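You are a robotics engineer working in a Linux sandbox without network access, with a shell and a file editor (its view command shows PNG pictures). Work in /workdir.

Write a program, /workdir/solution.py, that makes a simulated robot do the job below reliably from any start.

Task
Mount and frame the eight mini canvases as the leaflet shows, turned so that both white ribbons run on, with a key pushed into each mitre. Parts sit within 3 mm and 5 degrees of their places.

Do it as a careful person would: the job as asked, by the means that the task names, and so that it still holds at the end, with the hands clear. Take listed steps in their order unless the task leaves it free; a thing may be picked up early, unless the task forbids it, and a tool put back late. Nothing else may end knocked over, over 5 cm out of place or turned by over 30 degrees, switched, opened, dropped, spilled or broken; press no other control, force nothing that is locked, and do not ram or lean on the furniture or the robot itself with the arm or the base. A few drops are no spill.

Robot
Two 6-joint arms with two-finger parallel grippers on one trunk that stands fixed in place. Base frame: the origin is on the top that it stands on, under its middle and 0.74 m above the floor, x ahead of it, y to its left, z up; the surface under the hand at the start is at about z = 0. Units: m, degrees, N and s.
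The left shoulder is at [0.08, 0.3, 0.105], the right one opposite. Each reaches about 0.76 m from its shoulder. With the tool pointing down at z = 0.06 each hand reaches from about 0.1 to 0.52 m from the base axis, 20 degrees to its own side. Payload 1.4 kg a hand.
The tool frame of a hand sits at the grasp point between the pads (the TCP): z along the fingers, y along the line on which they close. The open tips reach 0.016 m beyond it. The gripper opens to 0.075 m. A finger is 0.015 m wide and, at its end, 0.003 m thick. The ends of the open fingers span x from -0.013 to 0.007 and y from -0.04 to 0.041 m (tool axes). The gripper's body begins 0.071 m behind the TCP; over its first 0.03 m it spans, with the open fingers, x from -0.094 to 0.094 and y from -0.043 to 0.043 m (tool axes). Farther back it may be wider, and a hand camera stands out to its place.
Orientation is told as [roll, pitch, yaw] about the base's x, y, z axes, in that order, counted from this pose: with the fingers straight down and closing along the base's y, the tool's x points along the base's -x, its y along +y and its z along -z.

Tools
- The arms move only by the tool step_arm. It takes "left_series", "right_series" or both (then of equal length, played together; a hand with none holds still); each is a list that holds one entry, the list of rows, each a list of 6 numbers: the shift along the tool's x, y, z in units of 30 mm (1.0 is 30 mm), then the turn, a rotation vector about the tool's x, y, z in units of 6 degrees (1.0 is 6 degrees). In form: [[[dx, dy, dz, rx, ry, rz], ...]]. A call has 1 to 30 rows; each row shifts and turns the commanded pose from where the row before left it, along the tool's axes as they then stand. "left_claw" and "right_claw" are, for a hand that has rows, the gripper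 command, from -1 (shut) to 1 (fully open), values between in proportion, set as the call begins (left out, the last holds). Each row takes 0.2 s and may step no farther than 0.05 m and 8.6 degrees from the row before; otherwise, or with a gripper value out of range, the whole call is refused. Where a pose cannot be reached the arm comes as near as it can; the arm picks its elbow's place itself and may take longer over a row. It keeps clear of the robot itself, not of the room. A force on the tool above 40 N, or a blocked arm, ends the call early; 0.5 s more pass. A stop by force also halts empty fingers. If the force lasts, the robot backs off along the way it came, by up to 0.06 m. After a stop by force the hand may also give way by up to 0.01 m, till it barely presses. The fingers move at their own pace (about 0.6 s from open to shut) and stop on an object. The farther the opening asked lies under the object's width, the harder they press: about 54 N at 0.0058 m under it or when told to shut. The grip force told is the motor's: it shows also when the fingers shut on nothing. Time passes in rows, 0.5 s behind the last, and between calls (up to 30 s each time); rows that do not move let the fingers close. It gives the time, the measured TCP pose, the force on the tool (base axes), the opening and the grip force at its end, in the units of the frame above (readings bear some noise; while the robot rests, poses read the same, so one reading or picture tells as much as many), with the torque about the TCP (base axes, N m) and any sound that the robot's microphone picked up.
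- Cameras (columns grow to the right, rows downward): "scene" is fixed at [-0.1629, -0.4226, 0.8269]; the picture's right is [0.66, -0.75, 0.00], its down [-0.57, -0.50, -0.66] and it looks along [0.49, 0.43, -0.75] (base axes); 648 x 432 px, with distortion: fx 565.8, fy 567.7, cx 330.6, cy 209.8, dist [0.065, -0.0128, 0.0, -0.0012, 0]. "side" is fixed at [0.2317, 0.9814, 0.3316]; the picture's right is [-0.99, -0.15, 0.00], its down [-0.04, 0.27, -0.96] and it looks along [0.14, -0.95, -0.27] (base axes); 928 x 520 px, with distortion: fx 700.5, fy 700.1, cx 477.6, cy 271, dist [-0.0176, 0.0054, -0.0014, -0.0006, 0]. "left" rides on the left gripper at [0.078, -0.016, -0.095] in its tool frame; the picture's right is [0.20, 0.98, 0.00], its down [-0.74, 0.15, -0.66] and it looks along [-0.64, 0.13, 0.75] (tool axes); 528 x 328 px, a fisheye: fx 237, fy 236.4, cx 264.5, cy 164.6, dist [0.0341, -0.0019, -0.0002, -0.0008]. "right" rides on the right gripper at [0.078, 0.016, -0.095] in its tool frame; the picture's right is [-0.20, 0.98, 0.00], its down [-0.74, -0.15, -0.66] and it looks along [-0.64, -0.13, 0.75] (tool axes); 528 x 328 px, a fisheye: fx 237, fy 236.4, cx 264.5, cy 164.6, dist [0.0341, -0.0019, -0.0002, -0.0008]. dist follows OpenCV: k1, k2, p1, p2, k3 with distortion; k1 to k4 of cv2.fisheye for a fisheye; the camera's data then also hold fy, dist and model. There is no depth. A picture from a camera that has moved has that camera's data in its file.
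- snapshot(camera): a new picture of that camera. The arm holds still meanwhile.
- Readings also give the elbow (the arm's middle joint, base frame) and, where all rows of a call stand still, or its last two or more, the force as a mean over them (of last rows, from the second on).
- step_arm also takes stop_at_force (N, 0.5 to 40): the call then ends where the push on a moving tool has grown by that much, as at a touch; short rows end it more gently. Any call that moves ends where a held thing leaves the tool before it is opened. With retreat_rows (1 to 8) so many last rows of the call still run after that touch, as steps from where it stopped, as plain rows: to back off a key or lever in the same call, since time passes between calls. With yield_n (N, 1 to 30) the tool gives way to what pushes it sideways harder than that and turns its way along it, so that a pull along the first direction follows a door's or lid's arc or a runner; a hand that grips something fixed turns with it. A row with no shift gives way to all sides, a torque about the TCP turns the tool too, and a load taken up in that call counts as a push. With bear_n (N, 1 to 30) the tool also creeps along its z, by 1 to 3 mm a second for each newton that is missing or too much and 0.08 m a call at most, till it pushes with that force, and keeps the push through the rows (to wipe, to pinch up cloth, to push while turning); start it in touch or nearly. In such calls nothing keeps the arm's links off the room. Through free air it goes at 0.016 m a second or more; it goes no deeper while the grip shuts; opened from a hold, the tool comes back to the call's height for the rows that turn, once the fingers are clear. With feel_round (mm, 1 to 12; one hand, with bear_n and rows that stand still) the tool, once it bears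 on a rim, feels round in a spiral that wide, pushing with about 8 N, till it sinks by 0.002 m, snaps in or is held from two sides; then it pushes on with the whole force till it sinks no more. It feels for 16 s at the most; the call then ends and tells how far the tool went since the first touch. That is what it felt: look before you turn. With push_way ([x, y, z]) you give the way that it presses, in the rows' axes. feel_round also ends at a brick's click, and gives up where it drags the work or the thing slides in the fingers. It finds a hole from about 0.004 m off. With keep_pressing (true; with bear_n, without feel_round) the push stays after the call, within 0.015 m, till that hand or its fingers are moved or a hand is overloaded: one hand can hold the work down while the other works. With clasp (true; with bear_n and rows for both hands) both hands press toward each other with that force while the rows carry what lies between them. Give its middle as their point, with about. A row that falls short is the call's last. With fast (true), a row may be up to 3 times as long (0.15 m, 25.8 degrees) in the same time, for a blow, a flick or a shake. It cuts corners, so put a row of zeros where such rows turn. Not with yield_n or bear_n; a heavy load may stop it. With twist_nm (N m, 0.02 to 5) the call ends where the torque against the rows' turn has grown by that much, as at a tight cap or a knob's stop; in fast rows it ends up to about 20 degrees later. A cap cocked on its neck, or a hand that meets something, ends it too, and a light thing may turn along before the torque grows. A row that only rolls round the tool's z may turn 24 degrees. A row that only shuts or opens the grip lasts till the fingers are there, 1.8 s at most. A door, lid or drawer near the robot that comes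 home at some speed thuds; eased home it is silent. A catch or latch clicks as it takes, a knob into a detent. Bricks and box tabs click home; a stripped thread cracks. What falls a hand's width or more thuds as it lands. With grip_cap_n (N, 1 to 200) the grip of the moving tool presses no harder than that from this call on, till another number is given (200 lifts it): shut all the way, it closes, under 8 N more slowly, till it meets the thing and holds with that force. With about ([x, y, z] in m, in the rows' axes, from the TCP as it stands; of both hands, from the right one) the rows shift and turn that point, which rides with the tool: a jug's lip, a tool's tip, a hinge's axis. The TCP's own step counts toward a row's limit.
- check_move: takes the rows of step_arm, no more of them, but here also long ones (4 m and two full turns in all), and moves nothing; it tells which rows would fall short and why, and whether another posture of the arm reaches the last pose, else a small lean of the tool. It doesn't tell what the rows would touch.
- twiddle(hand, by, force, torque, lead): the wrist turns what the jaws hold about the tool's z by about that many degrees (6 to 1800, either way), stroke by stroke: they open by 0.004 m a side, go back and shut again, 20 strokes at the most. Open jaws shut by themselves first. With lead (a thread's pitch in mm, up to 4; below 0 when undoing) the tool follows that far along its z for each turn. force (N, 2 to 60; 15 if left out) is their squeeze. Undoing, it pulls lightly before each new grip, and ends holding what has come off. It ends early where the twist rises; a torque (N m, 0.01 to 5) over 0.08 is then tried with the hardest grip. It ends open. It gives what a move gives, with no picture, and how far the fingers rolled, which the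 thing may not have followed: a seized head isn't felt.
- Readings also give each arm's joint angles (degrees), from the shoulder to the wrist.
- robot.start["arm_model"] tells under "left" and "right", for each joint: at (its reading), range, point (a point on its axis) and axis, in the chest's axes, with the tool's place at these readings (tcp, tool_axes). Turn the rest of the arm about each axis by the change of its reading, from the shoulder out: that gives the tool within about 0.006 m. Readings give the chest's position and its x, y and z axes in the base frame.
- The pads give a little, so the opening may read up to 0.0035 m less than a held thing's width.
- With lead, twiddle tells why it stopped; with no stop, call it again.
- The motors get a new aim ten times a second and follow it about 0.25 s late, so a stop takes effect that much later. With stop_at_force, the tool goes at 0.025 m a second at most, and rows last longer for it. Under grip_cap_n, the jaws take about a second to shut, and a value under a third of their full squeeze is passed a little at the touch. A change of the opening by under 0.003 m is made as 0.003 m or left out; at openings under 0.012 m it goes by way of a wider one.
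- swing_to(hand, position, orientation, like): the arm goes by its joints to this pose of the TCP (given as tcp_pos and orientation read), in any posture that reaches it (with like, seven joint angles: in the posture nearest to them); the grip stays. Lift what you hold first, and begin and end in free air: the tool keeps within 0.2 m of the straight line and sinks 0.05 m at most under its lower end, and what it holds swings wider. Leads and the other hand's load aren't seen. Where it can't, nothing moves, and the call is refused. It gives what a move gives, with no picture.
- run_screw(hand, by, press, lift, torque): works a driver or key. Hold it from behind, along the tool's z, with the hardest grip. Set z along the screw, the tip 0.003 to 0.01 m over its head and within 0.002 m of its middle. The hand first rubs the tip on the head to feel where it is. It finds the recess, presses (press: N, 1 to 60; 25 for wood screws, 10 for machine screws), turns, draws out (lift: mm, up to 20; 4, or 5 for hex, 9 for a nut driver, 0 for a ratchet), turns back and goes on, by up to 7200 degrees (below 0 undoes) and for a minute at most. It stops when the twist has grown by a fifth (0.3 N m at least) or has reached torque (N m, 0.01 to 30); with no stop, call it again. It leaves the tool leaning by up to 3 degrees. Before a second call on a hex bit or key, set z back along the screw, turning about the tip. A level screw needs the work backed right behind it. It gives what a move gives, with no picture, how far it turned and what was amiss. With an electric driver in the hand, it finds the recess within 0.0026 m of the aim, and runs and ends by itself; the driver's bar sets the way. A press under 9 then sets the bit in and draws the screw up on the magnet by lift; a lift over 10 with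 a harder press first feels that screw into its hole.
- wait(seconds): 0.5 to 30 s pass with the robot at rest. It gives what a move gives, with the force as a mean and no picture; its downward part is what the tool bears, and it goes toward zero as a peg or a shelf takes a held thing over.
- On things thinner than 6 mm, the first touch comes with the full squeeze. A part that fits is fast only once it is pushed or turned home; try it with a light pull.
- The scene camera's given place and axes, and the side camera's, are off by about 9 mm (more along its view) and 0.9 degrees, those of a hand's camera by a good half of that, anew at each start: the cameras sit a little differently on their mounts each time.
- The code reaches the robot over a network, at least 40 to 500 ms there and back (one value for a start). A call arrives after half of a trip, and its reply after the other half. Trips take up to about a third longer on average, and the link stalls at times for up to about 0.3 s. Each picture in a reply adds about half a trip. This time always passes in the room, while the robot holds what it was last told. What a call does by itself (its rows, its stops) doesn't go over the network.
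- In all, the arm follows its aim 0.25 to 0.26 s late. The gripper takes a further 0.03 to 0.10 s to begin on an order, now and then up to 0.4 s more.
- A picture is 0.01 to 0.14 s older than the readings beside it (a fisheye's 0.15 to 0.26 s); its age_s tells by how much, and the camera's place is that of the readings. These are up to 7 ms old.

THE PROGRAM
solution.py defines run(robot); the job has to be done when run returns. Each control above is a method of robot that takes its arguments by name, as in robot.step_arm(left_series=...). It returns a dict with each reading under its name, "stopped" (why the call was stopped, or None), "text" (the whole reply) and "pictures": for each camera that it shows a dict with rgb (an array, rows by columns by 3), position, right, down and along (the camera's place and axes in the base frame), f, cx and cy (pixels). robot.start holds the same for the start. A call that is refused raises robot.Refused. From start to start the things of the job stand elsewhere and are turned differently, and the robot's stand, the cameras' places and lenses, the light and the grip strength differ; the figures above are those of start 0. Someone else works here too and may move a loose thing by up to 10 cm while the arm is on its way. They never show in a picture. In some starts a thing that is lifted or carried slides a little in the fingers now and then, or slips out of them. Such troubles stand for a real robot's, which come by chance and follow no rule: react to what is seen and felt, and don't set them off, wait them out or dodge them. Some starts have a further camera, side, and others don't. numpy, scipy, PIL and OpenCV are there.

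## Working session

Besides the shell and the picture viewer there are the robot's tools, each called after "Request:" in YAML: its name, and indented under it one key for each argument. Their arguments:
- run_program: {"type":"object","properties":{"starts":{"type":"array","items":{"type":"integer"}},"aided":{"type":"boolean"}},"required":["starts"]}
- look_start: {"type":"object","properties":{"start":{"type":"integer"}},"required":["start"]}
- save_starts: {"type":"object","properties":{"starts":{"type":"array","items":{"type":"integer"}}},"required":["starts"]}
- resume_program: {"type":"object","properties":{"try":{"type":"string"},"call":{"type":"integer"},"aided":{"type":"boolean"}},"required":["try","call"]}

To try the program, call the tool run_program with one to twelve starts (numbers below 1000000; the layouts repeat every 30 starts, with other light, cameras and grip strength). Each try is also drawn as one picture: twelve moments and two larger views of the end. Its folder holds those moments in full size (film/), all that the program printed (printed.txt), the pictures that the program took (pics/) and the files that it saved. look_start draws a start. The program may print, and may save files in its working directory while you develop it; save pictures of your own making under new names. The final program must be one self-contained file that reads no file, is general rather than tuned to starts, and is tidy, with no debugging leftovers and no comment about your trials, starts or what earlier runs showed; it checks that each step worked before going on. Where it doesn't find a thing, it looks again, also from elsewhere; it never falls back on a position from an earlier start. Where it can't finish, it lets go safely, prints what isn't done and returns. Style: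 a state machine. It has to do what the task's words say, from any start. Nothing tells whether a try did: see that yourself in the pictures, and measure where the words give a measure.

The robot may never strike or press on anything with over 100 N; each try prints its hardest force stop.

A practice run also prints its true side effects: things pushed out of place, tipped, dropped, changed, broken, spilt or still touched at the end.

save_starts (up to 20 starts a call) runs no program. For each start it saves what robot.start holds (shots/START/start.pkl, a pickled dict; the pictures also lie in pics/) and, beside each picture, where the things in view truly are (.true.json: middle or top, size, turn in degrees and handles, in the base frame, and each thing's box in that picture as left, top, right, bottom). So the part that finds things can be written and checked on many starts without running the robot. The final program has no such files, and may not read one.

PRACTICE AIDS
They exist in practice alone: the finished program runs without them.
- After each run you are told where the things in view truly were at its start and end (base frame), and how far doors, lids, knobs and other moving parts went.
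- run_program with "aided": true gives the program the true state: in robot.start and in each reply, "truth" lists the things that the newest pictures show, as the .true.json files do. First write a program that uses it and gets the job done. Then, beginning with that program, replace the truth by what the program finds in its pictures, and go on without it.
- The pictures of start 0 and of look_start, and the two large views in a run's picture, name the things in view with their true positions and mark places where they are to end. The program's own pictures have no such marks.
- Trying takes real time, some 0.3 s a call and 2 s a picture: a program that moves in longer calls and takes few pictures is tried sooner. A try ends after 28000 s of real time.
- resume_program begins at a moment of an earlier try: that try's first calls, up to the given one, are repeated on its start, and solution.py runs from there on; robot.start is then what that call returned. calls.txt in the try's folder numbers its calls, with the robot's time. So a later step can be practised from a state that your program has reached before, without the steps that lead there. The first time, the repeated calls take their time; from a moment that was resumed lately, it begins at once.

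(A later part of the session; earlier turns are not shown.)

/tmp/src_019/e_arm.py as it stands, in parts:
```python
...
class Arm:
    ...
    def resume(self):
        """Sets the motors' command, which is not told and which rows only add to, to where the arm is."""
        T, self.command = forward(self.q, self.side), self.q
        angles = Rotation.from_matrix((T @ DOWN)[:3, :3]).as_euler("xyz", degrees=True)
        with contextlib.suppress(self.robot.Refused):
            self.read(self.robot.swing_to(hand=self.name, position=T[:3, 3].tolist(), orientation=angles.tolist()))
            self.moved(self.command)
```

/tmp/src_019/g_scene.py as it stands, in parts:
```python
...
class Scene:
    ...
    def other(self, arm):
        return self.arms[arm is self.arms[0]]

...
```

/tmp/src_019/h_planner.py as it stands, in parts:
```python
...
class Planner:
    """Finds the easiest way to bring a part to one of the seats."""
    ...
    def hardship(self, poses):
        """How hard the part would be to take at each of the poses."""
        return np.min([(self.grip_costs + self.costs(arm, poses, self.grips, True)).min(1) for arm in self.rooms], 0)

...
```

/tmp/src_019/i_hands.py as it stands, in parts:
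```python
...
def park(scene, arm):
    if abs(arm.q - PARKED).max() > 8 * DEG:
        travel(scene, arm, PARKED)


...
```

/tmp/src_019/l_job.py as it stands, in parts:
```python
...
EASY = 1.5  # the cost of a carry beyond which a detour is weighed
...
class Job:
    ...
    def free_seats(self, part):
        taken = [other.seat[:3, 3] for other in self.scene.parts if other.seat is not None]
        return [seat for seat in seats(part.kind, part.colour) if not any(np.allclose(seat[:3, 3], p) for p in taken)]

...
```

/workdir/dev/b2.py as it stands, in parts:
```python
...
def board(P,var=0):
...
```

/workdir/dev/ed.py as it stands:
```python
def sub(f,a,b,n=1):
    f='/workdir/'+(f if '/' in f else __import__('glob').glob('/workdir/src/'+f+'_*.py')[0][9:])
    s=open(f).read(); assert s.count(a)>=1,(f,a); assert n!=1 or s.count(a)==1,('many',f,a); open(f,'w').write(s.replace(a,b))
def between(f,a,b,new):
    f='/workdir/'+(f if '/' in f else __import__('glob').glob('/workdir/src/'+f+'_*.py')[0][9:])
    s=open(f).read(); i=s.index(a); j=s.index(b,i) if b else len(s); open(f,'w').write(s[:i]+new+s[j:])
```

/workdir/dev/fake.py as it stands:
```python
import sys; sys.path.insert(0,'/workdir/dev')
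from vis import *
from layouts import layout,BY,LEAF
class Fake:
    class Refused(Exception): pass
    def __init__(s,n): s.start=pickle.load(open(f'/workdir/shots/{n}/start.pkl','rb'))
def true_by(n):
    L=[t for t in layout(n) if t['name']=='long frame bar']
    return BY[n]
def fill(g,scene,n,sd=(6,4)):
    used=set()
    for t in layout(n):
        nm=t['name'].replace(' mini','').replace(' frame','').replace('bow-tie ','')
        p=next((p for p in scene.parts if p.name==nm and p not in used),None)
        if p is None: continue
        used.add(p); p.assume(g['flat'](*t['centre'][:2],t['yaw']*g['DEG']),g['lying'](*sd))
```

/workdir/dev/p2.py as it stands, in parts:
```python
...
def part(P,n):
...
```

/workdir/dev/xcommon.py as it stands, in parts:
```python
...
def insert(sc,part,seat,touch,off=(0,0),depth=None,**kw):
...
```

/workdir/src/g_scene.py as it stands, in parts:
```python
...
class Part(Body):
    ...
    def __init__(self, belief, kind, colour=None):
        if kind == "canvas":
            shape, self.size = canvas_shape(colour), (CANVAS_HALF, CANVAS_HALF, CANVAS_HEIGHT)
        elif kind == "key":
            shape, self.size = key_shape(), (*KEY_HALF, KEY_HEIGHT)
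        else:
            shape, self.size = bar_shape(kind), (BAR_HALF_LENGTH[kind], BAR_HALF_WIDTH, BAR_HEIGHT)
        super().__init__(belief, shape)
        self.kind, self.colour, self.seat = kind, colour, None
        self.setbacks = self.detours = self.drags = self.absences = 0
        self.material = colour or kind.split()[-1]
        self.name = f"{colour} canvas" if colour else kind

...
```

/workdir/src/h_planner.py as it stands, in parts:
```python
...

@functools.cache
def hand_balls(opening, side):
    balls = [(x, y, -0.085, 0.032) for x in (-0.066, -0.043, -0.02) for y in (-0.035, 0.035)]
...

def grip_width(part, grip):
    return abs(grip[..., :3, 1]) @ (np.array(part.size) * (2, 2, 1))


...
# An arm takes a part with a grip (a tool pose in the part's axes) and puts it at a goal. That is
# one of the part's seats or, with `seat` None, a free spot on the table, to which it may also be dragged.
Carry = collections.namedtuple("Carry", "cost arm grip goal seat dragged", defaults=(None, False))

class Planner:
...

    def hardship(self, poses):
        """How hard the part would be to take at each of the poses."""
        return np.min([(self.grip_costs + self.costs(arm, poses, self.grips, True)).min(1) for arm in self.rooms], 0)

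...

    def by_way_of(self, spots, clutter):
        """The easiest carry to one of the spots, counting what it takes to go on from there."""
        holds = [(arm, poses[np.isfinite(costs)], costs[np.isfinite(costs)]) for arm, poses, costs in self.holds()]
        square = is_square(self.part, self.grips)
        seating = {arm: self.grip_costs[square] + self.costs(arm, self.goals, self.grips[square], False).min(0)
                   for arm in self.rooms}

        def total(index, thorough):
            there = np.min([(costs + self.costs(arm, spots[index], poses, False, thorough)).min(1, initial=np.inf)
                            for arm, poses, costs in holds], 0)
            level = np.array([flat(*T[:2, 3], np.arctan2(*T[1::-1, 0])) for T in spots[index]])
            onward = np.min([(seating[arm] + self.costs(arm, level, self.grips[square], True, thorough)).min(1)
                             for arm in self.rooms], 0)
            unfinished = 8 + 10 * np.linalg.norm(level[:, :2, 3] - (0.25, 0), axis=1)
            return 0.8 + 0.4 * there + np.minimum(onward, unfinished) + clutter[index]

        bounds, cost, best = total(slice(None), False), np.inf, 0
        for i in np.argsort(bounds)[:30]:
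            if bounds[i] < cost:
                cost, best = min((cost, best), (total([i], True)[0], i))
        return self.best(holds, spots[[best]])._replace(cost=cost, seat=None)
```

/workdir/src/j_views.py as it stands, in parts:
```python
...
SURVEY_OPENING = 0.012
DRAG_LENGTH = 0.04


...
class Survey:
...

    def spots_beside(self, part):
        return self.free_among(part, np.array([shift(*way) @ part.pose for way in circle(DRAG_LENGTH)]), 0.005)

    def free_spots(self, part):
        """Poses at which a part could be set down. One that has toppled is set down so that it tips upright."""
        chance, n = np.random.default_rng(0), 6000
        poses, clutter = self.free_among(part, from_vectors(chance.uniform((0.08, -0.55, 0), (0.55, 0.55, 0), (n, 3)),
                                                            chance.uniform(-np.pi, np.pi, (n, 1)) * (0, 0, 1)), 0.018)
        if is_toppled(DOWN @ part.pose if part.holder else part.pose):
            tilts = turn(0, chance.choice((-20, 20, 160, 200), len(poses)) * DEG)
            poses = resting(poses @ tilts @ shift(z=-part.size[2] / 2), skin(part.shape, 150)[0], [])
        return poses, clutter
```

```bash
cd /workdir && cat src/l_job.py
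```

```text
# --------------------------------------------------------------------------------------
# The job, as a state machine: each state is a method that returns the next one
# --------------------------------------------------------------------------------------

# The height over its seat at which a part may first touch, how closely it is aimed,
# and how far the shoulder then dips it.
ENTRY = {"canvas": (0.0083, 0.0006, 0.0045), "short bar": (0.017, 0.0005, 0.0045),
         "long bar": (0.020, 0.0005, 0.008), "key": (0.010, 0.0003, 0.0045)}
AIM_OFFSETS = np.array([(0, 0), (0, 0), (0, 0.7), (0, -0.7), (0.6, 0), (-0.6, 0)]) * MM
AIM_HEIGHT = 0.0045
SEAT_PLAY = spread((0.25, 0.25, 0.05), (0.02, 0.02, 0.08))  # how far a push may shift the board and what is on it
EASY = 1.5  # the cost of a carry beyond which a detour is weighed
HARD = 3.0  # the cost of a grip beyond which the part is rather dragged
MOST_SETBACKS, MOST_STATES = 10, 2000


class Job:
    """`part` is the part being dealt with, `carry` the plan for it and `stage` the kind of part whose turn it is."""

    def __init__(self, robot):
        self.scene = Scene(robot)
        self.survey = self.part = self.carry = None
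        self.stage, self.looks_left, self.misses = "canvas", 14, 0
        self.dropped = set()

    def run(self):
        state = self.wake
        for _ in range(MOST_STATES):
            try:
                state = state()
            except Interrupted:
                state = self.recover
            if state is None:
                break
        self.finish()

    @property
    def arm(self):
        return self.carry.arm

    # Getting to know the room

    def wake(self):
        scene = self.scene
        for arm in scene.arms:
            mounted = scene.find_mount(arm, Picture(scene.robot.start["pictures"][arm.name]))
            arm.resume()
            park(scene, arm)
            if not mounted:
                arm.set_fingers(FULL_OPENING)
                scene.find_mount(arm, scene.snapshot(arm))
        self.survey = Survey(scene)
        return self.find_board

    def find_board(self):
        scene, survey = self.scene, self.survey
        for looks in range(24):
            if looks % 8 == 0:
                survey.want(np.array([0.33, 0]), 0.25)
            arm = survey.move_on(scene.arms)
            view = View(scene, arm, scene.snapshot(arm))
            T, score = view.guess_board()
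            if score > 0.55:
                scene.board.assume(T, lying(15, 4))
                if scene.observe(arm, view.picture, [scene.board], least=0.55):
                    return self.calibrate
                scene.board.pose = None
            survey.note(view)
            if score > 0.45:
                survey.want(T[:3, 3], 0.1)
        return None

    def calibrate(self):
        """Each hand looks at the board, which ties the arms' true poses to it."""
        for arm in sorted(self.scene.arms, key=lambda arm: -abs(arm.q - PARKED).max()):
            self.survey.wanted[:] = 0
            self.survey.want(self.scene.board.pose[:3, 3], 0.1)
            self.take_in(self.survey.move_on([arm]))
        self.survey.want(self.scene.board.pose[:3, 3], 0.35)
        return self.search

    def search(self):
        if not self.looks_left or all(part.pose is not None for part in self.scene.parts):
            return self.choose
        self.looks_left -= 1
        self.take_in(self.survey.move_on(self.scene.arms))
        return self.search

    def take_in(self, arm, doubted=()):
        """Takes a picture, forgets the parts that are not where they were, and finds unknown ones.

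        Gives the parts that the picture confirms. Those that are `doubted` are checked more closely.
        """
        scene, picture = self.scene, self.scene.snapshot(arm)
        for part, leeway in doubted:
            scene.recheck(arm, picture, part, leeway)
        seen = set(scene.observe(arm, picture, scene.nearby(arm, 0.3)))
        view = View(scene, arm, picture)
        for part, _ in doubted:
            if part.seat is None and not Finder(view, part).agrees():
                seen.discard(part)
            elif part not in seen:
                seen.update(scene.observe(arm, picture, [part], least=0.25))
        for part in scene.nearby(arm, 0.3)[1:]:
            part.absences = 0 if part in seen else part.absences + Finder(view, part).is_gone()
            if part.absences > (0 if part.seat is None else 2):
                self.lose(part)
        for part in reversed(scene.parts):
            if part.pose is None and any(Finder(view, part).find(fallen) for fallen in {False, part in self.dropped}):
                seen.add(part)
        self.survey.note(view)
        self.survey.note_leaflet(view)
        return seen

    def lose(self, part, fallen=False):
        """Forgets where a part is, and calls for a search round its last place."""
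        self.survey.want(self.scene.board.pose[:3, 3], 0.35, 0.02)
        self.survey.want(part.place()[:3, 3], 0.08)
        if fallen or part.seat is not None:
            self.dropped.add(part)
        if part.holder:
            part.holder.load = None
        part.pose = part.holder = part.seat = None
        part.absences = 0
        self.looks_left = 8

    # Deciding what to do next

    def free_seats(self, part):
        taken = [other.seat[:3, 3] for other in self.scene.parts if other.seat is not None]
        return [seat for seat in seats(part.kind, part.colour) if not any(np.allclose(seat[:3, 3], p) for p in taken)]

    def plan(self, part, detour=False):
        """The easiest carry for a part: to a seat or, where that is hard or a detour is asked for, to a free spot.

        A part that is hard to take where it lies is dragged off first.
        """
        planner = Planner(self.scene, part, self.free_seats(part))
        direct = planner.direct()
        if direct.cost < EASY + part.detours and not detour:
            return direct
        if not part.holder and lies_flat(part.pose) and planner.hardship(part.pose[None]) * (2 + part.setbacks) > 2 * HARD:
            drag = planner.drag(*self.survey.spots_beside(part))
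            if drag:
                return drag
        staged = planner.by_way_of(*self.survey.free_spots(part))
        return staged if detour or staged.cost + part.detours < direct.cost else direct

    def choose(self):
        """Canvases, then bars, then keys; within a stage, the part that is easiest to bring."""
        todo = [part for part in self.scene.parts if part.seat is None]
        if not todo or todo[0].kind != self.stage:
            return self.inspect
        todo = [part for part in todo if part.kind == self.stage and part.setbacks < MOST_SETBACKS]
        if not todo:
            return None
        known = [part for part in todo if part.pose is not None]
        known.sort(key=lambda part: Planner(self.scene, part, self.free_seats(part)).direct().cost + part.setbacks)
        for self.part in known:
            self.carry = self.plan(self.part)
            if np.isfinite(self.carry.cost):
                return self.approach
        for part in todo:
            part.setbacks += 3
            if part.pose is None and part.setbacks > 3:
                self.dropped.add(part)
            elif part.pose is not None:
                self.lose(part, fallen=part.pose[2, 3] > 0.002)
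        self.survey.want(self.scene.board.pose[:3, 3], 0.45, 0.3)
        self.looks_left = 12
        return self.search

    # Taking a part

    def grip_pose(self):
        return self.part.pose @ self.carry.grip

    def clearance(self, opening):
        """How much room the hand has on its way down to the part."""
        q = self.arm.joints(pick_poses(self.grip_pose()))
        return -1 if np.isnan(q).any() else Room(self.scene, self.arm, [self.part]).gaps(q, opening).min()

    def approach(self):
        """Goes over the part and makes sure that it is still there."""
        scene, arm, part, planned = self.scene, self.arm, self.part, self.part.pose
        park(scene, scene.other(arm))
        opening = grip_width(part, self.carry.grip) + PICK_GAP
        if self.clearance(opening) < 0.004:
            opening += NARROW_GAP - PICK_GAP
        if self.carry.dragged:
            opening = 0
        travel(scene, arm, arm.joints(pick_poses(self.grip_pose())[0]), opening)
        scene.belief.loosen(part, FALLEN / 9 if planned[2, 3] > 0.002 else lying(1, 1))
        if part not in self.take_in(arm, [(part, lying(6, 0.8 / part.size[0] ** 0.7))]):
            part.setbacks += 1
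            if part.pose is not None:
                self.lose(part)
            return self.search
        change = to_vector(inv(planned) @ part.pose)
        if max(np.linalg.norm(change[:3]) / 0.012, np.linalg.norm(change[3:]) / (8 * DEG)) > 1 \
                or self.clearance(opening) < TIGHT_GAP / 2:
            part.setbacks += 1
            return self.choose
        return self.drag if self.carry.dragged else self.descend

    def drag(self):
        """Draws the part along the table with the shut fingertips on its top; then it has to be found again."""
        arm, part, carry = self.arm, self.part, self.carry
        arm.glide(shift(z=0.008) @ self.grip_pose(), 0.4)
        look(self.scene, arm)
        for T in (part.pose, carry.goal):
            arm.glide(shift(z=-0.003 - min(part.drags, 3) * MM) @ T @ carry.grip, 0.2, free=False)
        self.rise(arm, PLACE_HOVER)
        part.pose = carry.goal
        part.drags += 1
        part.setbacks += part.drags > 3
        self.lose(part)
        self.take_in(arm)
        return self.search

    def descend(self):
        """Brings the open fingers round the part, in two steps where there is little room."""
        scene, arm, part = self.scene, self.arm, self.part
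        if self.clearance(grip_width(part, self.carry.grip) + PICK_GAP) < 0.006:
            arm.glide(self.grip_pose() @ shift(z=-0.02), 0.4)
            look(scene, arm)
        _, near, there = pick_poses(self.grip_pose())
        arm.follow(np.vstack([arm.line(near), arm.line(there, near)]), 0.4)
        for _ in range(3):
            scene.belief.loosen(part, lying(0.5, 0.5))
            if part not in self.take_in(arm, [(part, lying(3, 0.4 / part.size[0] ** 0.7))]):
                break
            error = to_vector(inv(self.grip_pose()) @ arm.tool())
            if (abs(error[:3]) < (0.002 if part.kind == "key" else 0.003, 0.003, 0.0015)).all():
                return self.grip
            arm.glide(self.grip_pose() @ shift(*-0.3 * error[:3]), 0.25, free=False)
        part.setbacks += 1
        self.rise(arm)
        return self.search

    def grip(self):
        arm, part = self.arm, self.part
        opening = arm.opening
        most = grip_width(part, self.carry.grip)
        least = most if is_square(part, self.carry.grip) else 0.55 * min(most, 2 * part.size[1])
        arm.set_fingers(0)
        if not least - 0.0025 < arm.opening + PAD_GIVE < most + 0.0025:
            arm.set_fingers(opening)
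            self.rise(arm)
            self.scene.belief.loosen(part, lying(4, 4))
            part.setbacks += 1
            return self.choose
        attach(arm, part)
        self.misses = 0
        return self.lift

    def rise(self, arm, height=0.05):
        """Goes straight up or, where the arm is too short for that, back along the fingers."""
        try:
            arm.glide(shift(z=height) @ arm.tool(), 0.4, free=False)
        except NoWay:
            arm.glide(arm.tool() @ shift(z=-height), 0.4, free=False)

    def lift(self):
        if self.carry.seat is not None and miss(self.part, self.seat_error()) < 0.002:
            return self.press
        self.rise(self.arm)
        look(self.scene, self.arm)
        return self.bring

    # Bringing it to its place

    def bring(self):
        """Carries the part over its goal, planned anew for the way it sits in the fingers."""
        scene, part = self.scene, self.part
        arm, carry = part.holder, self.plan(part, detour=self.misses >= len(AIM_OFFSETS))
        if not np.isfinite(carry.cost):
            part.setbacks += 1
            self.put_down(arm)
            return self.search
        self.carry, held = carry, part.pose
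        travel(scene, arm, arm.joints(place_poses(carry.goal @ inv(held))[0]))
        look(scene, arm)
        if np.linalg.norm(to_vector(inv(held) @ part.pose) / np.repeat((0.003, 4 * DEG), 3)) > 1:
            return self.bring
        return self.set_down if carry.seat is None else self.aim

    def set_down(self):
        """Leaves the part on a free spot, to be taken again with a better grip or by the other hand."""
        arm, part, goal = self.arm, self.part, self.carry.goal
        near, there = (shift(z=z) @ goal @ inv(part.pose) for z in (0.012, -0.0015))
        arm.follow(np.vstack([arm.line(near), arm.line(there, near)]), 0.3, free=False)
        T = part.place()
        self.let_go(arm)
        part.assume(flat(*T[:2, 3], np.arctan2(T[1, 0], T[0, 0])), lying(4, 2))
        part.detours += 1
        part.setbacks += part.detours > 2
        self.rise(arm)
        self.take_in(arm)
        return self.choose

    def let_go(self, arm):
        part, opening = arm.load, arm.load_width + RELEASE_GAP
        detach(arm, spread(0.5, 0.5))
        arm.set_fingers(opening)
        return part

    def put_down(self, arm):
        """Lowers a part that can go nowhere till it rests on what is under it."""
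        part = arm.load
        points = np.vstack(skin(part.shape, 150)[:2])
        T = resting(part.place()[None].copy(), points, Room(self.scene, arm).low)[0]
        with contextlib.suppress(Interrupted):
            arm.glide(T @ inv(part.pose), 0.3, free=False)
        if arm.load:
            self.let_go(arm)
            self.lose(part, fallen=True)
        self.rise(arm)

    # Putting it on

    def seat_pose(self, part, seat):
        """Where a seat is. A key's goes with the two bars that form its slot."""
        T = self.scene.board.pose @ seat
        bars = [bar for bar in self.scene.parts if part.kind == "key" and bar.material == "bar"
                and bar.seat is not None and box_distance(T[None, :3, 3], [bar.box()])[0] < 0.01]
        shifts = [to_vector(inv(T) @ bar.pose @ inv(bar.seat) @ seat) for bar in bars]
        return T @ from_vector(np.mean(shifts, 0)) if bars else T

    def seat_error(self):
        return to_vector(inv(self.seat_pose(self.part, self.carry.seat)) @ self.part.place())

    def aim(self):
        """Holds the part just over its seat, corrects by sight till it would land right, and dips it."""
        arm, part = self.arm, self.part
        touch, tolerance, depth = ENTRY[part.kind]

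        def target():
            return self.seat_pose(part, self.carry.seat) @ shift(*AIM_OFFSETS[self.misses], touch)

        arm.follow(np.vstack([arm.line(target() @ shift(z=0.016) @ inv(part.pose)), above(arm, target(), AIM_HEIGHT)]), 0.25)
        arm.resume()
        for nudges in range(10):
            look(self.scene, arm)
            error, rates, angle = landing(arm, target())
            height = (inv(target()) @ part.place())[2, 3]
            if miss(part, error) < tolerance * (1 + nudges / 10) or nudges == 9:
                break
            change = best_nudge(part, error, rates)
            change[1] = -0.3 * DEG * (height < 0.002)
            arm.nudge(change)
        dip(arm, angle * (height + depth) / height if height > 0.001 else DEG)
        look(self.scene, arm, YIELD)
        return self.press

    def press(self):
        """Pushes the part home, gently till it has entered. One that does not give is lifted and aimed anew."""
        scene, arm, part = self.scene, self.arm, self.part
        touch, _, depth = ENTRY[part.kind]
        entered = touch - depth + 0.0027
        for pushes in range(4):
            height = self.seat_error()[2]
            if height > entered and pushes:
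                break
            goal = height - 0.009 if height > entered else -0.003 * (pushes + 1)
            arm.glide(self.seat_pose(part, self.carry.seat) @ shift(z=goal) @ inv(part.pose), 0.15, free=False)
            for body in scene.known():
                if body is scene.board or body.seat is not None:
                    scene.belief.loosen(body, SEAT_PLAY / 4)
            look(scene, arm, YIELD)
            if goal < 0 and self.seat_error()[2] < 0.0012 + 0.0004 * pushes:
                return self.release
        if part.kind == "key" and not self.misses and self.seat_error()[2] > entered:
            correct_distance(arm, touch - 0.6 * MM - self.seat_error()[2])
        self.misses += 1
        self.rise(arm, touch + 0.008 - self.seat_error()[2])
        if self.misses % 3:
            return self.aim
        part.setbacks += 1
        self.rise(arm, 0.025)
        return self.bring

    def release(self):
        arm, part = self.arm, self.part
        self.let_go(arm)
        part.seat = self.carry.seat
        self.dropped.discard(part)
        self.rise(arm, PLACE_HOVER)
        self.check_seats(arm, [part])
        return self.search if part.pose is None else self.choose

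    # Checking

    def check_seats(self, arm, parts):
        """Looks at parts that have been put on; those that are off their seats have to be done again."""
        seen = self.take_in(arm, [(part, spread(2, 0.25 / part.size[0] ** 0.7)) for part in parts])
        for part in seen.intersection(parts):
            if part.seat is not None:
                error = to_vector(inv(self.seat_pose(part, part.seat)) @ part.pose)
                if np.linalg.norm(error[:3]) > 0.0025 or np.linalg.norm(error[3:]) > 4 * DEG:
                    part.seat = None
                    part.setbacks += 2
        return seen

    def inspect(self):
        """After each stage, all that has been put on is looked over."""
        scene = self.scene
        unseen = {part for part in scene.parts if part.seat is not None}
        for _ in range(4):
            if unseen:
                self.survey.wanted[:] = 0
                for part in unseen:
                    self.survey.want(part.pose[:3, 3], 0.03)
                unseen -= self.check_seats(self.survey.move_on(scene.arms), unseen)
                unseen = {part for part in unseen if part.seat is not None}
        todo = [part for part in scene.parts if part.seat is None]
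        if not todo:
            return None
        self.stage = todo[0].kind
        return self.choose

    # When a move has been cut short

    def recover(self):
        """Finds out whether the part is still held, gets the hand clear, and goes on from there."""
        scene = self.scene
        if self.survey is None or scene.board.pose is None:
            self.looks_left -= 1
            return None if self.looks_left < 0 else self.find_board if self.survey else self.wake
        if self.part:
            self.part.setbacks += 1
        for arm in scene.arms:
            if arm.has_dropped():
                self.lose(arm.load, fallen=True)
            if arm.tool()[2, 3] < 0.07:
                with contextlib.suppress(Interrupted):
                    self.rise(arm, 0.04)
            if arm.load and arm.load.setbacks < MOST_SETBACKS:
                return self.bring
            if arm.load:
                self.put_down(arm)
        return self.search

    def finish(self):
        for arm in self.scene.arms:
            with contextlib.suppress(Interrupted):
                if arm.load:
                    self.put_down(arm)
                park(self.scene, arm)
        left = [part.name for part in self.scene.parts if part.seat is None]
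        print("Not done: " + ", ".join(left) if left else "All canvases, bars and keys are in place.")


def run(robot):
    Job(robot).run()
```

```bash
cd /workdir && cat dev/hooks.py dev/build.py dev/hard.py dev/ed.py; cat dev/snap.py | head -80; cat /tmp/snap1.log /tmp/snap2.log; ls runs/*/snaps.pkl; ps aux | grep python | head
```

```text
import time as _t0
def _wrap(cls,name,after):
    old=getattr(cls,name)
    def f(self,*a,**k):
        t=_t0.process_time()
        try: r=old(self,*a,**k)
        except Interrupted as e:
            LOG('!!',name,type(e).__name__,str(e)[:150]); raise
        after(self,r,_t0.process_time()-t,*a,**k); return r
    f.__name__=name; setattr(cls,name,f)
def _P(T): return 'none' if T is None else '(%.3f %.3f %.3f y%.0f t%.0f)'%(*T[:3,3],np.arctan2(T[1,0],T[0,0])/DEG,tilt_of(T)/DEG)
def _state(name):
    def after(j,r,dt):
        nx=getattr(r,'__name__',None); x=''
        if name in('choose','bring') and j.carry and j.carry.arm and nx in('approach','aim','set_down','bring'):
            c=j.carry; x='%s %s %s cost %.2f pitch %.0f %s %s sb%d'%(j.part.name,_P(j.part.place()),c.arm.name,c.cost,np.degrees(np.arccos(np.clip(-c.grip[2,2],-1,1))),'DRAG' if c.dragged else 'STAGE' if c.seat is None else 'seat',_P(c.goal),j.part.setbacks)
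        if name in('approach','descend') and j.part.pose is not None: x=MMD(to_vector(inv(j.grip_pose())@j.arm.tool()))
        if name=='grip': x=j.arm.opening
        if name in('aim','press','release') and j.part.pose is not None: x='%s m%d n%d %s'%(MMD(j.seat_error()),j.misses,_N[0],j.arm.force); _N[0]=0
        if name=='search' and nx=='search': x='missing '+','.join(p.name[:4] for p in j.scene.parts if p.pose is None)
        if name=='find_board': x=_P(j.scene.board.pose)
        if name=='inspect': x=' '.join('%s%.1f/%.1f'%(p.name[:2],np.linalg.norm(e[:3])*1e3,np.linalg.norm(e[3:])/DEG) for p in j.scene.parts if p.seat is not None for e in [to_vector(inv(j.scene.board.pose@p.seat)@p.pose)])
        if not(name=='search' and nx=='choose'): LOG(name,'->',nx,x,'(%.0fs)'%dt if dt>8 else '')
    _wrap(Job,name,after)
_N=[0]
for _n in 'wake find_board calibrate search choose approach drag descend grip lift bring set_down aim press release inspect recover'.split(): _state(_n)
_wrap(Arm,'nudge',lambda *a:_N.__setitem__(0,_N[0]+1))
_wrap(Scene,'recheck',lambda s,r,dt,arm,pic,p,l: r and LOG('   MOVED',p.name,'held' if p.holder else _P(p.pose),MMD(to_vector(p.pose)) if p.holder else ''))
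_wrap(Job,'lose',lambda s,r,dt,p,fallen=False: LOG('   LOST',p.name,fallen))
_wrap(Finder,'find',lambda s,r,dt,fallen=False: r and LOG('   found',s.part.name,_P(s.part.pose),'fallen' if fallen else ''))
"""build.py [experiment.py] : solution.py = src + harness (+ experiment); build.py final : src only"""
import sys,glob,pickle,json
sys.path.insert(0,'/workdir/dev')
src=''.join(open(f).read().rstrip('\n')+'\n\n\n' for f in sorted(glob.glob('/workdir/src/*.py'))).rstrip('\n')+'\n'
if sys.argv[1:]!=['final']:
    if len(sys.argv)>1:
        from layouts import layout,BY
        tab={}
        for s in range(30):
            st=pickle.load(open(f'/workdir/shots/{s}/start.pkl','rb'))
            tab[tuple(st['pictures']['scene']['position'])]=(s,BY[s],[(t['name'].replace(' mini','').replace(' frame','').replace('bow-tie ',''),*t['centre'][:2],t['yaw']) for t in layout(s)])
        src+='\nTABLE='+repr(tab)+'\n'+open('/workdir/dev/xcommon.py').read()+open(sys.argv[1]).read()
    else: src+='\n_main=run\n'+open('/workdir/dev/hooks.py').read()
    src+=open('/workdir/dev/harness.py').read()
open('/workdir/solution.py','w').write(src); compile(src,'solution.py','exec')
from fake import *
g=load(); globals().update(g)
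np.set_printoptions(precision=2,suppress=True,linewidth=200)
rows=[]
for s in range(30):
    R=Fake(s); j=Job(R); sc=j.scene; sc.board.assume(flat(.271 if s==23 else .321,BY[s],0),lying(10,1)); sc.leaflet_places=(LEAF.get(s,0)+np.array([-3,3]))*MM; fill(g,sc,s)
    if s==1: sc.parts[2].assume(flat(.624,-.472,-136*DEG),lying(1,1))
    if s==27: sc.parts[15].assume(flat(.642,-.225,158*DEG),lying(1,1))
    P={p:p.pose for p in sc.parts if p.pose is not None}
    for p in P:
        for o in sc.parts: o.pose=P.get(o) if (o is p or (o.kind!=p.kind and sc.parts.index(o)>sc.parts.index(p))) else None
        pl=Planner(sc,p,j.free_seats(p)); cs=[(pl.grip_costs+pl.costs(a,p.pose[None],pl.grips,True)[0]) for a in sc.arms]; h=np.min(cs)
        if h>2.0:
            a,i=np.unravel_index(np.argmin(cs),np.shape(cs)); G=pl.grips[i]; q=sc.arms[a].joints(p.pose@G)
            print(s,p.name,p.pose[:2,3],round(yaw_of(p.pose)/DEG),'r %.3f'%min(np.linalg.norm(p.pose[:2,3]-shoulder(x.side)[:2]) for x in sc.arms),'hard %.1f'%h,'n',np.isfinite(cs).sum(),'pitch %.0f'%np.degrees(np.arccos(-G[2,2])),'q',np.round(q/DEG),'gap %.1f'%(1e3*pl.rooms[sc.arms[a]].gaps(q[None],float(grip_width(p,G))+NARROW_GAP)[0]) if np.isfinite(h) else '')
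def sub(f,a,b,n=1):
    f='/workdir/'+(f if '/' in f else __import__('glob').glob('/workdir/src/'+f+'_*.py')[0][9:])
    s=open(f).read(); assert s.count(a)>=1,(f,a); assert n!=1 or s.count(a)==1,('many',f,a); open(f,'w').write(s.replace(a,b))
def between(f,a,b,new):
    f='/workdir/'+(f if '/' in f else __import__('glob').glob('/workdir/src/'+f+'_*.py')[0][9:])
    s=open(f).read(); i=s.index(a); j=s.index(b,i) if b else len(s); open(f,'w').write(s[:i]+new+s[j:])
"""snap.py rundir... : replays a run with its own program; stores the whole scene before each picture is used (rundir/snaps.pkl)"""
from replay import *
import io,contextlib
def snaps(d):
    g=program(d+'/solution.py'); R=Replay(d); out={}; old=g['Scene'].snapshot; J=[]
    oi=g['Job'].__init__
    def init(s,r): oi(s,r); J.append(s)
    g['Job'].__init__=init
    def snap(self,arm):
        import inspect
        r=old(self,arm); st=[f.function for f in inspect.stack(0)[1:6] if f.function not in('f','<module>','run','_main')]
        A=lambda a:{k:np.copy(v) if isinstance(v,np.ndarray) else v for k,v in vars(a).items() if k not in('robot','belief','load')}
        j=J[0]
        out[R.i]=dict(stack=st,arm=arm.name,arms=[A(a) for a in self.arms],cov=self.belief.covariance.astype(np.float64).copy(),board=self.board.pose,leaf=self.leaflet_places,
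            parts=[(p.pose,p.seat,p.holder and p.holder.name) for p in self.parts],part=j.part and self.parts.index(j.part),grip=j.carry and j.carry.grip,seat=j.carry and j.carry.seat,misses=j.misses)
        return r
    g['Scene'].snapshot=snap
    with contextlib.redirect_stdout(io.StringIO()):
        try: g['run'](R)
        except Done: pass
    pickle.dump(out,open(d+'/snaps.pkl','wb')); return out
class Moments:
    def __init__(s,g,tag):
        s.g=g; s.d=rundir(tag); s.L=records(s.d); s.S=pickle.load(open(s.d+'/snaps.pkl','rb'))
        class R: start=dec(s.L[0][2])
        if len(R.start['pictures'])<2: R.start=program(s.d+'/solution.py')['_START']
        s.R=R
    def at(s,c):
        g=s.g; st=s.S[c]; sc=g['Scene'](s.R); sc.belief.covariance=st['cov'].copy(); sc.board.pose=st['board']; sc.leaflet_places=st['leaf']
        arms={a.name:a for a in sc.arms}
        for a,v in zip(sc.arms,st['arms']): vars(a).update({k:np.copy(x) if isinstance(x,np.ndarray) else x for k,x in v.items()})
        for p,(T,seat,h) in zip(sc.parts,st['parts']):
            p.pose,p.seat,p.holder=T,seat,arms.get(h)
            if h: arms[h].load=p
        arm=arms[st['arm']]; pic=g['Picture'](list(dec(s.L[c][2])['pictures'].values())[0]); pic.pose=arm.camera()
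        return sc,arm,pic,None if st['part'] is None else sc.parts[st['part']],st
if __name__=='__main__':
    for t in sys.argv[1:]: print(t,len(snaps(rundir(t))))
../runs/019_start61 484
../runs/019_start62 188
../runs/019_start63 212
../runs/019_start65 250
../runs/019_start67 211
runs/016_start0/snaps.pkl
runs/016_start13/snaps.pkl
runs/016_start18/snaps.pkl
runs/016_start29/snaps.pkl
runs/016_start5/snaps.pkl
runs/016_start9/snaps.pkl
runs/018_start9/snaps.pkl
runs/019_start61/snaps.pkl
runs/019_start62/snaps.pkl
runs/019_start63/snaps.pkl
runs/019_start65/snaps.pkl
runs/019_start67/snaps.pkl
runs/019_start78/snaps.pkl
runs/019_start84/snaps.pkl
agent     7336  0.0  0.0   4148  2580 ?        R    02:38   0:00 grep python
```

```bash
cd /workdir && cat dev/harness.py dev/resume.py dev/brief.py dev/layouts.py dev/fv.py; ls dev
```

```text
import pickle as _pk, time as _tm, traceback as _tb
class _Rec:
    def __init__(s, robot):
        s.robot, s.start, s.Refused, s.n, s.t = robot, robot.start, robot.Refused, 0, 0
        s.f = open('rec.pkl', 'wb') if getattr(robot, 'replay', 0) is not True else None
        s.put(('start', {}, robot.start))
    def put(s, e):
        if s.f is None: return
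        name, kw, r = e
        if isinstance(r, dict) and r.get('pictures'):
            r = dict(r, pictures={k: dict(p, rgb=cv2.imencode('.png', np.ascontiguousarray(p['rgb']))[1].tobytes()) for k, p in r['pictures'].items()})
        _pk.dump((name, kw, r), s.f); s.f.flush()
    def __getattr__(s, name):
        def call(**kw):
            s.n += 1
            try: r = getattr(s.robot, name)(**kw)
            except s.Refused as e:
                s.put((name, kw, str(e))); LOG('REFUSED', name, str(e)[:200]); raise
            s.put((name, kw, r)); s.t = r.get('time_s', s.t)
            for k in r:
                if 'leant' in k: LOG('ALARM', k)
            return r
        return call
_R = None; _out = None
def LOG(*a):
    global _out
    line = '[%d %.0fs] ' % (_R.n, _R.t) + ' '.join(str(x) for x in a)
    if getattr(_R.robot, 'replay', 0) is True: print(line); return
    _out = _out or open('out.txt', 'w')
    _out.write(line + '\n'); _out.flush()
def MMD(v): return np.array2string(np.asarray(v) * np.repeat([1e3, 1 / DEG], 3), precision=2, suppress_small=True, floatmode='fixed', separator=' ')
def run(robot):
    global _R
    _R = _Rec(robot)
    try: _main(_R)
    except Exception:
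        LOG(_tb.format_exc()); print(_tb.format_exc()[-300:])
"""resume.py tag call state [extra.py] : solution.py that goes on from a snapshot of an earlier run (needs its snaps.pkl)"""
from replay import *
import base64,zlib
tag,call,state=sys.argv[1],int(sys.argv[2]),sys.argv[3]
d=rundir(tag); S=pickle.load(open(d+'/snaps.pkl','rb')); st=S[call]; L=records(d); start=dec(L[0][2])
start={k:v for k,v in start.items() if k not in('text','arm_model')}
start['pictures']={k:dict(p,rgb=np.zeros_like(p['rgb'])) for k,p in start['pictures'].items() if k in('left','right')}
blob=base64.b85encode(zlib.compress(pickle.dumps((st,start)))).decode()
src=''.join(open(f).read().rstrip('\n')+'\n\n\n' for f in sorted(glob.glob('/workdir/src/*.py')))
src+='''
import base64,zlib,pickle
_ST,_START=pickle.loads(zlib.decompress(base64.b85decode(%r)))
def _main(robot):
    robot.start=_START; st=_ST; j=Job(robot); sc=j.scene
    sc.belief.covariance=st['cov'].copy(); sc.board.pose=st['board']; sc.leaflet_places=st['leaf']; arms={a.name:a for a in sc.arms}
    for a,v in zip(sc.arms,st['arms']): vars(a).update(v)
    for p,(T,seat,h) in zip(sc.parts,st['parts']):
        p.pose,p.seat,p.holder=T,seat,arms.get(h)
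        if h: arms[h].load=p
    j.survey=sv=Survey(sc); sv.bare[:]=sv.map[...,1]<sc.board.pose[1,3]+.33
    j.part=None if st['part'] is None else sc.parts[st['part']]
    j.carry=Carry(0,arms[st['arm']],st['grip'],None if st['seat'] is None else sc.board.pose@st['seat'],st['seat'])
    j.stage=[p for p in sc.parts if p.seat is None][0].kind; j.looks_left=6
    if 'prepare' in globals(): prepare(j)
    j.wake=getattr(j,%r); j.run()
'''%(blob,state)
if len(sys.argv)>4: src+=open(sys.argv[4]).read()
src+=open('/workdir/dev/hooks.py').read()+open('/workdir/dev/harness.py').read()
open('/workdir/solution.py','w').write(src); compile(src,'s','exec'); print(d,st['stack'],len(src))
"""brief.py tag [from [to]] : log without the routine lines"""
import sys,re,glob
d=sorted(glob.glob('/workdir/runs/*'+sys.argv[1]))[-1]; a=int(sys.argv[2]) if len(sys.argv)>2 else 0; b=int(sys.argv[3]) if len(sys.argv)>3 else 1e9
full=len(sys.argv)>4
for l in open(d+'/out.txt'):
    m=re.match(r'\[(\d+) ',l)
    if m and not a<=int(m[1])<=b: continue
    if not full and re.search(r'approach -> descend|descend -> grip|grip -> lift|lift -> bring|release -> choose|aim -> press|bring -> aim|press -> release|search -> search|bring -> set_down|set_down -> choose|drag -> search|approach -> drag',l): continue
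    if not full and 'found' in l and m and int(m[1])<45: continue
    print(l.rstrip().replace(' canvas','').replace('choose -> approach','>').replace('-0.000','0').replace('0.000','0')[:170])
import json,glob,numpy as np
def layout(s):
    th={}
    for f in glob.glob(f'/workdir/shots/{s}/pics/*.true.json'):
        for t in json.load(open(f))['things']: th[(t['name'],tuple(t['centre']))]=t
    return [t for k,t in sorted(th.items())]
BY={0: 0.0748, 1: -0.1252, 2: -0.1252, 3: 0.1748, 4: 0.0748, 5: -0.3252, 6: -0.0252, 7: -0.3252, 8: -0.1252, 9: -0.0252, 10: -0.0252, 11: -0.3252, 12: 0.0248, 13: -0.1252, 14: -0.0252, 15: -0.0252, 16: 0.0748, 17: -0.2252, 18: -0.2252, 19: 0.0248, 20: 0.1748, 21: 0.0748, 22: -0.1252, 23: 0.1248, 24: 0.1748, 25: 0.1748, 26: -0.1252, 27: 0.0248, 28: -0.0252, 29: -0.3252}
if __name__=='__main__':
  for s in range(30):
    o=[]
    for t in layout(s):
        c=np.array(t['centre'][:2]); d=[np.linalg.norm(c-[.06,y]) for y in(.3,-.3)]
        if min(d)>0.52 or min(d)<0.2: o.append('%s %.2f/%.2f'%(t['name'][:4],*d))
    print(s,BY[s],' | '.join(o))
LEAF={3:-81,4:-28,5:12,8:-12,10:-18,15:18,20:-22,23:-9}
"""fv.py ncols scale w h tag:call[:partname]... : fit of the part in hand/at hand, cropped round it"""
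from snap import *
from vis import *
g=load(); globals().update(g)
Ms={}; ims=[]; w,h=int(sys.argv[3]),int(sys.argv[4])
for a in sys.argv[5:]:
    tag,c,*nm=a.split(':'); c=int(c); M=Ms[tag]=Ms.get(tag) or Moments(g,tag)
    while c not in M.S: c+=1
    sc,arm,pic,part,st=M.at(c)
    bodies=sc.nearby(arm) if nm==['all'] else [part]
    _,fit=sc.match(arm,pic,bodies); u=pic.pixels(apply(part.place(),[(0,0,.008)]))[0]
    x0,y0=max(0,int(u[0]-w/2)),max(0,int(u[1]-h/2))
    ims.append(draw(pic.rgb,[] if nm==['raw'] else dots(fit),float(sys.argv[2]),(x0,y0,x0+w,y0+h),text=a.split('_')[1]+' %.2f'%fit.shares[bodies.index(part)]))
tile(ims,int(sys.argv[1]),'/workdir/v/a.png')
b1.py
b2.py
b3.py
b4.py
ba.py
base0.py
base1.py
bf.py
boards.pkl
brief.py
build.py
bundle.py
c1.py
cal.pkl
cal.py
calls.py
col.pkl
col.py
col2.py
conf.py
dep.py
dep2.py
desc.py
det.py
drops.py
e1.py
e2.py
e3.py
e4.py
e5.py
e6.py
ed.py
f1.py
fake.py
feas.py
ff.py
finger.pkl
fol.py
fp.py
fv.py
gone.py
hard.py
harness.py
held.py
hooks.py
keyf.py
kin0.py
lag.npy
layouts.py
leaf.py
leaf2.py
leaf3.py
m.py
near.py
nud.py
ov.py
over.py
p1.py
p2.py
plot.py
poses.pkl
q1.py
q2.py
q3.py
q4.py
replay.py
resume.py
rough.py
sc.pkl
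sc.py
sc2.py
sc3.py
sc4.py
sc5.py
scenes.py
scp.pkl
shots.py
sim.py
snap.py
states.py
t1.py
t2.py
t3.py
t4.py
t5.py
t6.py
t7.py
t8.py
views.pkl
vis.py
why.py
x1.py
x2.py
x3.py
x4.py
x5.py
xcommon.py
y1.py
```

```bash
cd /workdir/dev && cat > /tmp/e1.py <<'EOF'
import sys; sys.path.insert(0,'/workdir/dev')
from ed import *
between('h','@functools.cache\ndef touches','def grip_width','')
between('h','    def hardship(','    def by_way_of','')
sub('h','''# one of the part's seats or, with `seat` None, a free spot on the table, to which it may also be dragged.
Carry = collections.namedtuple("Carry", "cost arm grip goal seat dragged", defaults=(None, False))''','''# one of the part's seats or, with `seat` None, a free spot on the table.
Carry = collections.namedtuple("Carry", "cost arm grip goal seat")''')
between('j','    def spots_beside','    def free_spots','')
sub('j','DRAG_LENGTH = 0.04\n','')
sub('g','self.detours = self.drags = ','self.detours = ')
sub('l','HARD = 3.0  # the cost of a grip beyond which the part is rather dragged\n','')
between('l','''        """The easiest carry for a part: to a seat''','        staged = planner','''        """The easiest carry for a part: to a seat or, where that is hard or a detour is asked for, to a free spot."""
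        planner = Planner(self.scene, part, self.free_seats(part))
        direct = planner.direct()
        if direct.cost < EASY + part.detours and not detour:
            return direct
''')
sub('l','''        if self.carry.dragged:
            opening = 0
''','')
between('l','        return self.drag if self.carry.dragged else self.descend','    def descend','        return self.descend\n\n')
sub('l','''        park(scene, scene.other(arm))
        opening = grip_width''','''        park(scene, scene.other(arm))
        arm.resume()
        opening = grip_width''')
sub('l','''        scene = self.scene
        if self.survey is None or scene.board.pose is None:''','''        scene = self.scene
        for arm in scene.arms:
            arm.resume()
        if self.survey is None or scene.board.pose is None:''')
sub('dev/hooks.py',"'DRAG' if c.dragged else ","")
sub('dev/hooks.py',"approach drag descend","approach descend")
EOF
python /tmp/e1.py; cat fake.py vis.py replay.py feas.py; ls ../start0/pics
```

```text
import sys; sys.path.insert(0,'/workdir/dev')
from vis import *
from layouts import layout,BY,LEAF
class Fake:
    class Refused(Exception): pass
    def __init__(s,n): s.start=pickle.load(open(f'/workdir/shots/{n}/start.pkl','rb'))
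def true_by(n):
    L=[t for t in layout(n) if t['name']=='long frame bar']
    return BY[n]
def fill(g,scene,n,sd=(6,4)):
    used=set()
    for t in layout(n):
        nm=t['name'].replace(' mini','').replace(' frame','').replace('bow-tie ','')
        p=next((p for p in scene.parts if p.name==nm and p not in used),None)
        if p is None: continue
        used.add(p); p.assume(g['flat'](*t['centre'][:2],t['yaw']*g['DEG']),g['lying'](*sd))
import pickle,sys,glob,os
def load(*names,**over):
    g={'__name__':'m'}
    for n in names or [os.path.basename(f)[:-3] for f in sorted(glob.glob('/workdir/src/*.py'))]: exec(compile(open(f'/workdir/src/{n}.py').read(),f'/workdir/src/{n}.py','exec'),g)
    return g
import cv2,numpy as np
def dots(fit):
    return [(o.place(fit.pose(i))[0],fit.errors.get(i,np.zeros(len(o.points)))) for i,o in fit.outlines.items()]
def draw(rgb,D,scale=3,crop=None,gamma=.7,text=''):
    im=(255*(np.clip(rgb,0,255)/255)**gamma).astype(np.uint8)
    im=cv2.resize(im,None,fx=scale,fy=scale,interpolation=cv2.INTER_CUBIC)
    for px,er in D:
        for p,e in zip(px,er):
            cv2.circle(im,tuple(int(v) for v in np.round(((p+.5)*scale-.5)*16)),16 if scale<3 else 20,(0,255,0) if abs(e)<1 else (255,0,0),-1,cv2.LINE_AA,4)
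    if crop: im=im[max(0,int(crop[1]*scale)):int(crop[3]*scale),max(0,int(crop[0]*scale)):int(crop[2]*scale)]
    im=np.ascontiguousarray(im[...,::-1])
    if text: cv2.putText(im,text,(3,14),0,.5,(0,0,0),3); cv2.putText(im,text,(3,14),0,.5,(0,255,255),1)
    return im
def tile(ims,n,fn):
    h=max(i.shape[0] for i in ims); w=max(i.shape[1] for i in ims)
    ims=[cv2.copyMakeBorder(i,0,h-i.shape[0],0,w-i.shape[1],0) for i in ims]
    while len(ims)%n: ims.append(ims[0]*0)
    cv2.imwrite(fn,np.vstack([np.hstack(ims[i:i+n]) for i in range(0,len(ims),n)]))
import pickle,cv2,numpy as np,sys,glob
sys.path.insert(0,'/workdir/dev')
def records(d):
    f=open(d+'/rec.pkl','rb'); L=[]
    while True:
        try: L.append(pickle.load(f))
        except EOFError: return L
def dec(r):
    if isinstance(r,dict) and r.get('pictures'):
        r=dict(r,pictures={k:dict(p,rgb=cv2.imdecode(np.frombuffer(p['rgb'],np.uint8),1)) for k,p in r['pictures'].items()})
    return r
class Done(BaseException): pass
class Replay:
    replay=True
    class Refused(Exception): pass
    def __init__(s,d,stop=None):
        s.L=records(d); s.start=dec(s.L[0][2]); s.i=0; s.stop=stop
    def __getattr__(s,name):
        def call(**kw):
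            s.i+=1
            if s.i>=len(s.L) or (s.stop and s.i>s.stop): raise Done
            n,k,r=s.L[s.i]
            if n!=name: print('DIVERGED at',s.i,n,name); raise Done
            if isinstance(r,str): raise s.Refused(r)
            return dec(r)
        return call
def program(f):
    g={'__name__':'m'}; exec(compile(open(f).read(),f,'exec'),g); return g
def rundir(tag): return sorted(glob.glob(f'/workdir/runs/{tag}'))[-1]
from fake import *
import time
g=load(); globals().update(g)
for s in (map(int,sys.argv[1:]) if sys.argv[1:] else range(30)):
    R=Fake(s); j=Job(R); sc=j.scene; sc.board.assume(flat(.271 if s==23 else .321,BY[s],0),lying(10,1)); sc.leaflet_places=(LEAF.get(s,0)+np.array([-3,3]))*MM; fill(g,sc,s); o=[]; t=time.time()
    if s==1: sc.parts[2].assume(flat(.624,-.472,-136*DEG),lying(1,1))
    j.survey=sv=Survey.__new__(Survey); sv.scene=sc; sv.map=grid(np.arange(-0.05, 0.75, CELL), np.arange(-0.9, 0.9, CELL)); sv.bare=sv.map[...,1]<BY[s]+.6
    for kind in ('canvas','short bar','long bar','key'):
        todo=[p for p in sc.parts if p.kind==kind and p.pose is not None]
        o+=['?']*sum(p.kind==kind and p.pose is None for p in sc.parts)
        while todo:
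            p=min(todo,key=lambda p:Planner(sc,p,j.free_seats(p)).direct().cost); c=j.plan(p)
            if not np.isfinite(c.cost) or p.detours>3: o.append('XX'+p.name[:3]); c=c._replace(seat=j.free_seats(p)[0])
            else:
                pit=np.degrees(np.arccos(np.clip(-c.grip[2,2],-1,1))); o.append('%s%s%.1f'%('DRAG' if c.dragged else '*' if c.seat is None else '',c.arm.name[0],c.cost)+('/%d'%round(pit) if pit>1 else ''))
            if c.seat is None: p.pose=c.goal; p.detours+=not c.dragged; p.drags+=c.dragged; p.setbacks+=p.drags>3
            else: p.seat=c.seat; p.pose=sc.board.pose@p.seat; todo.remove(p)
        o.append('|')
    print(s,BY[s],' '.join(o),'%.0fs'%(time.time()-t),flush=True)
000_left.json
000_left.png
000_right.json
000_right.png
000_scene.json
000_scene.png
000_side.json
000_side.png
```

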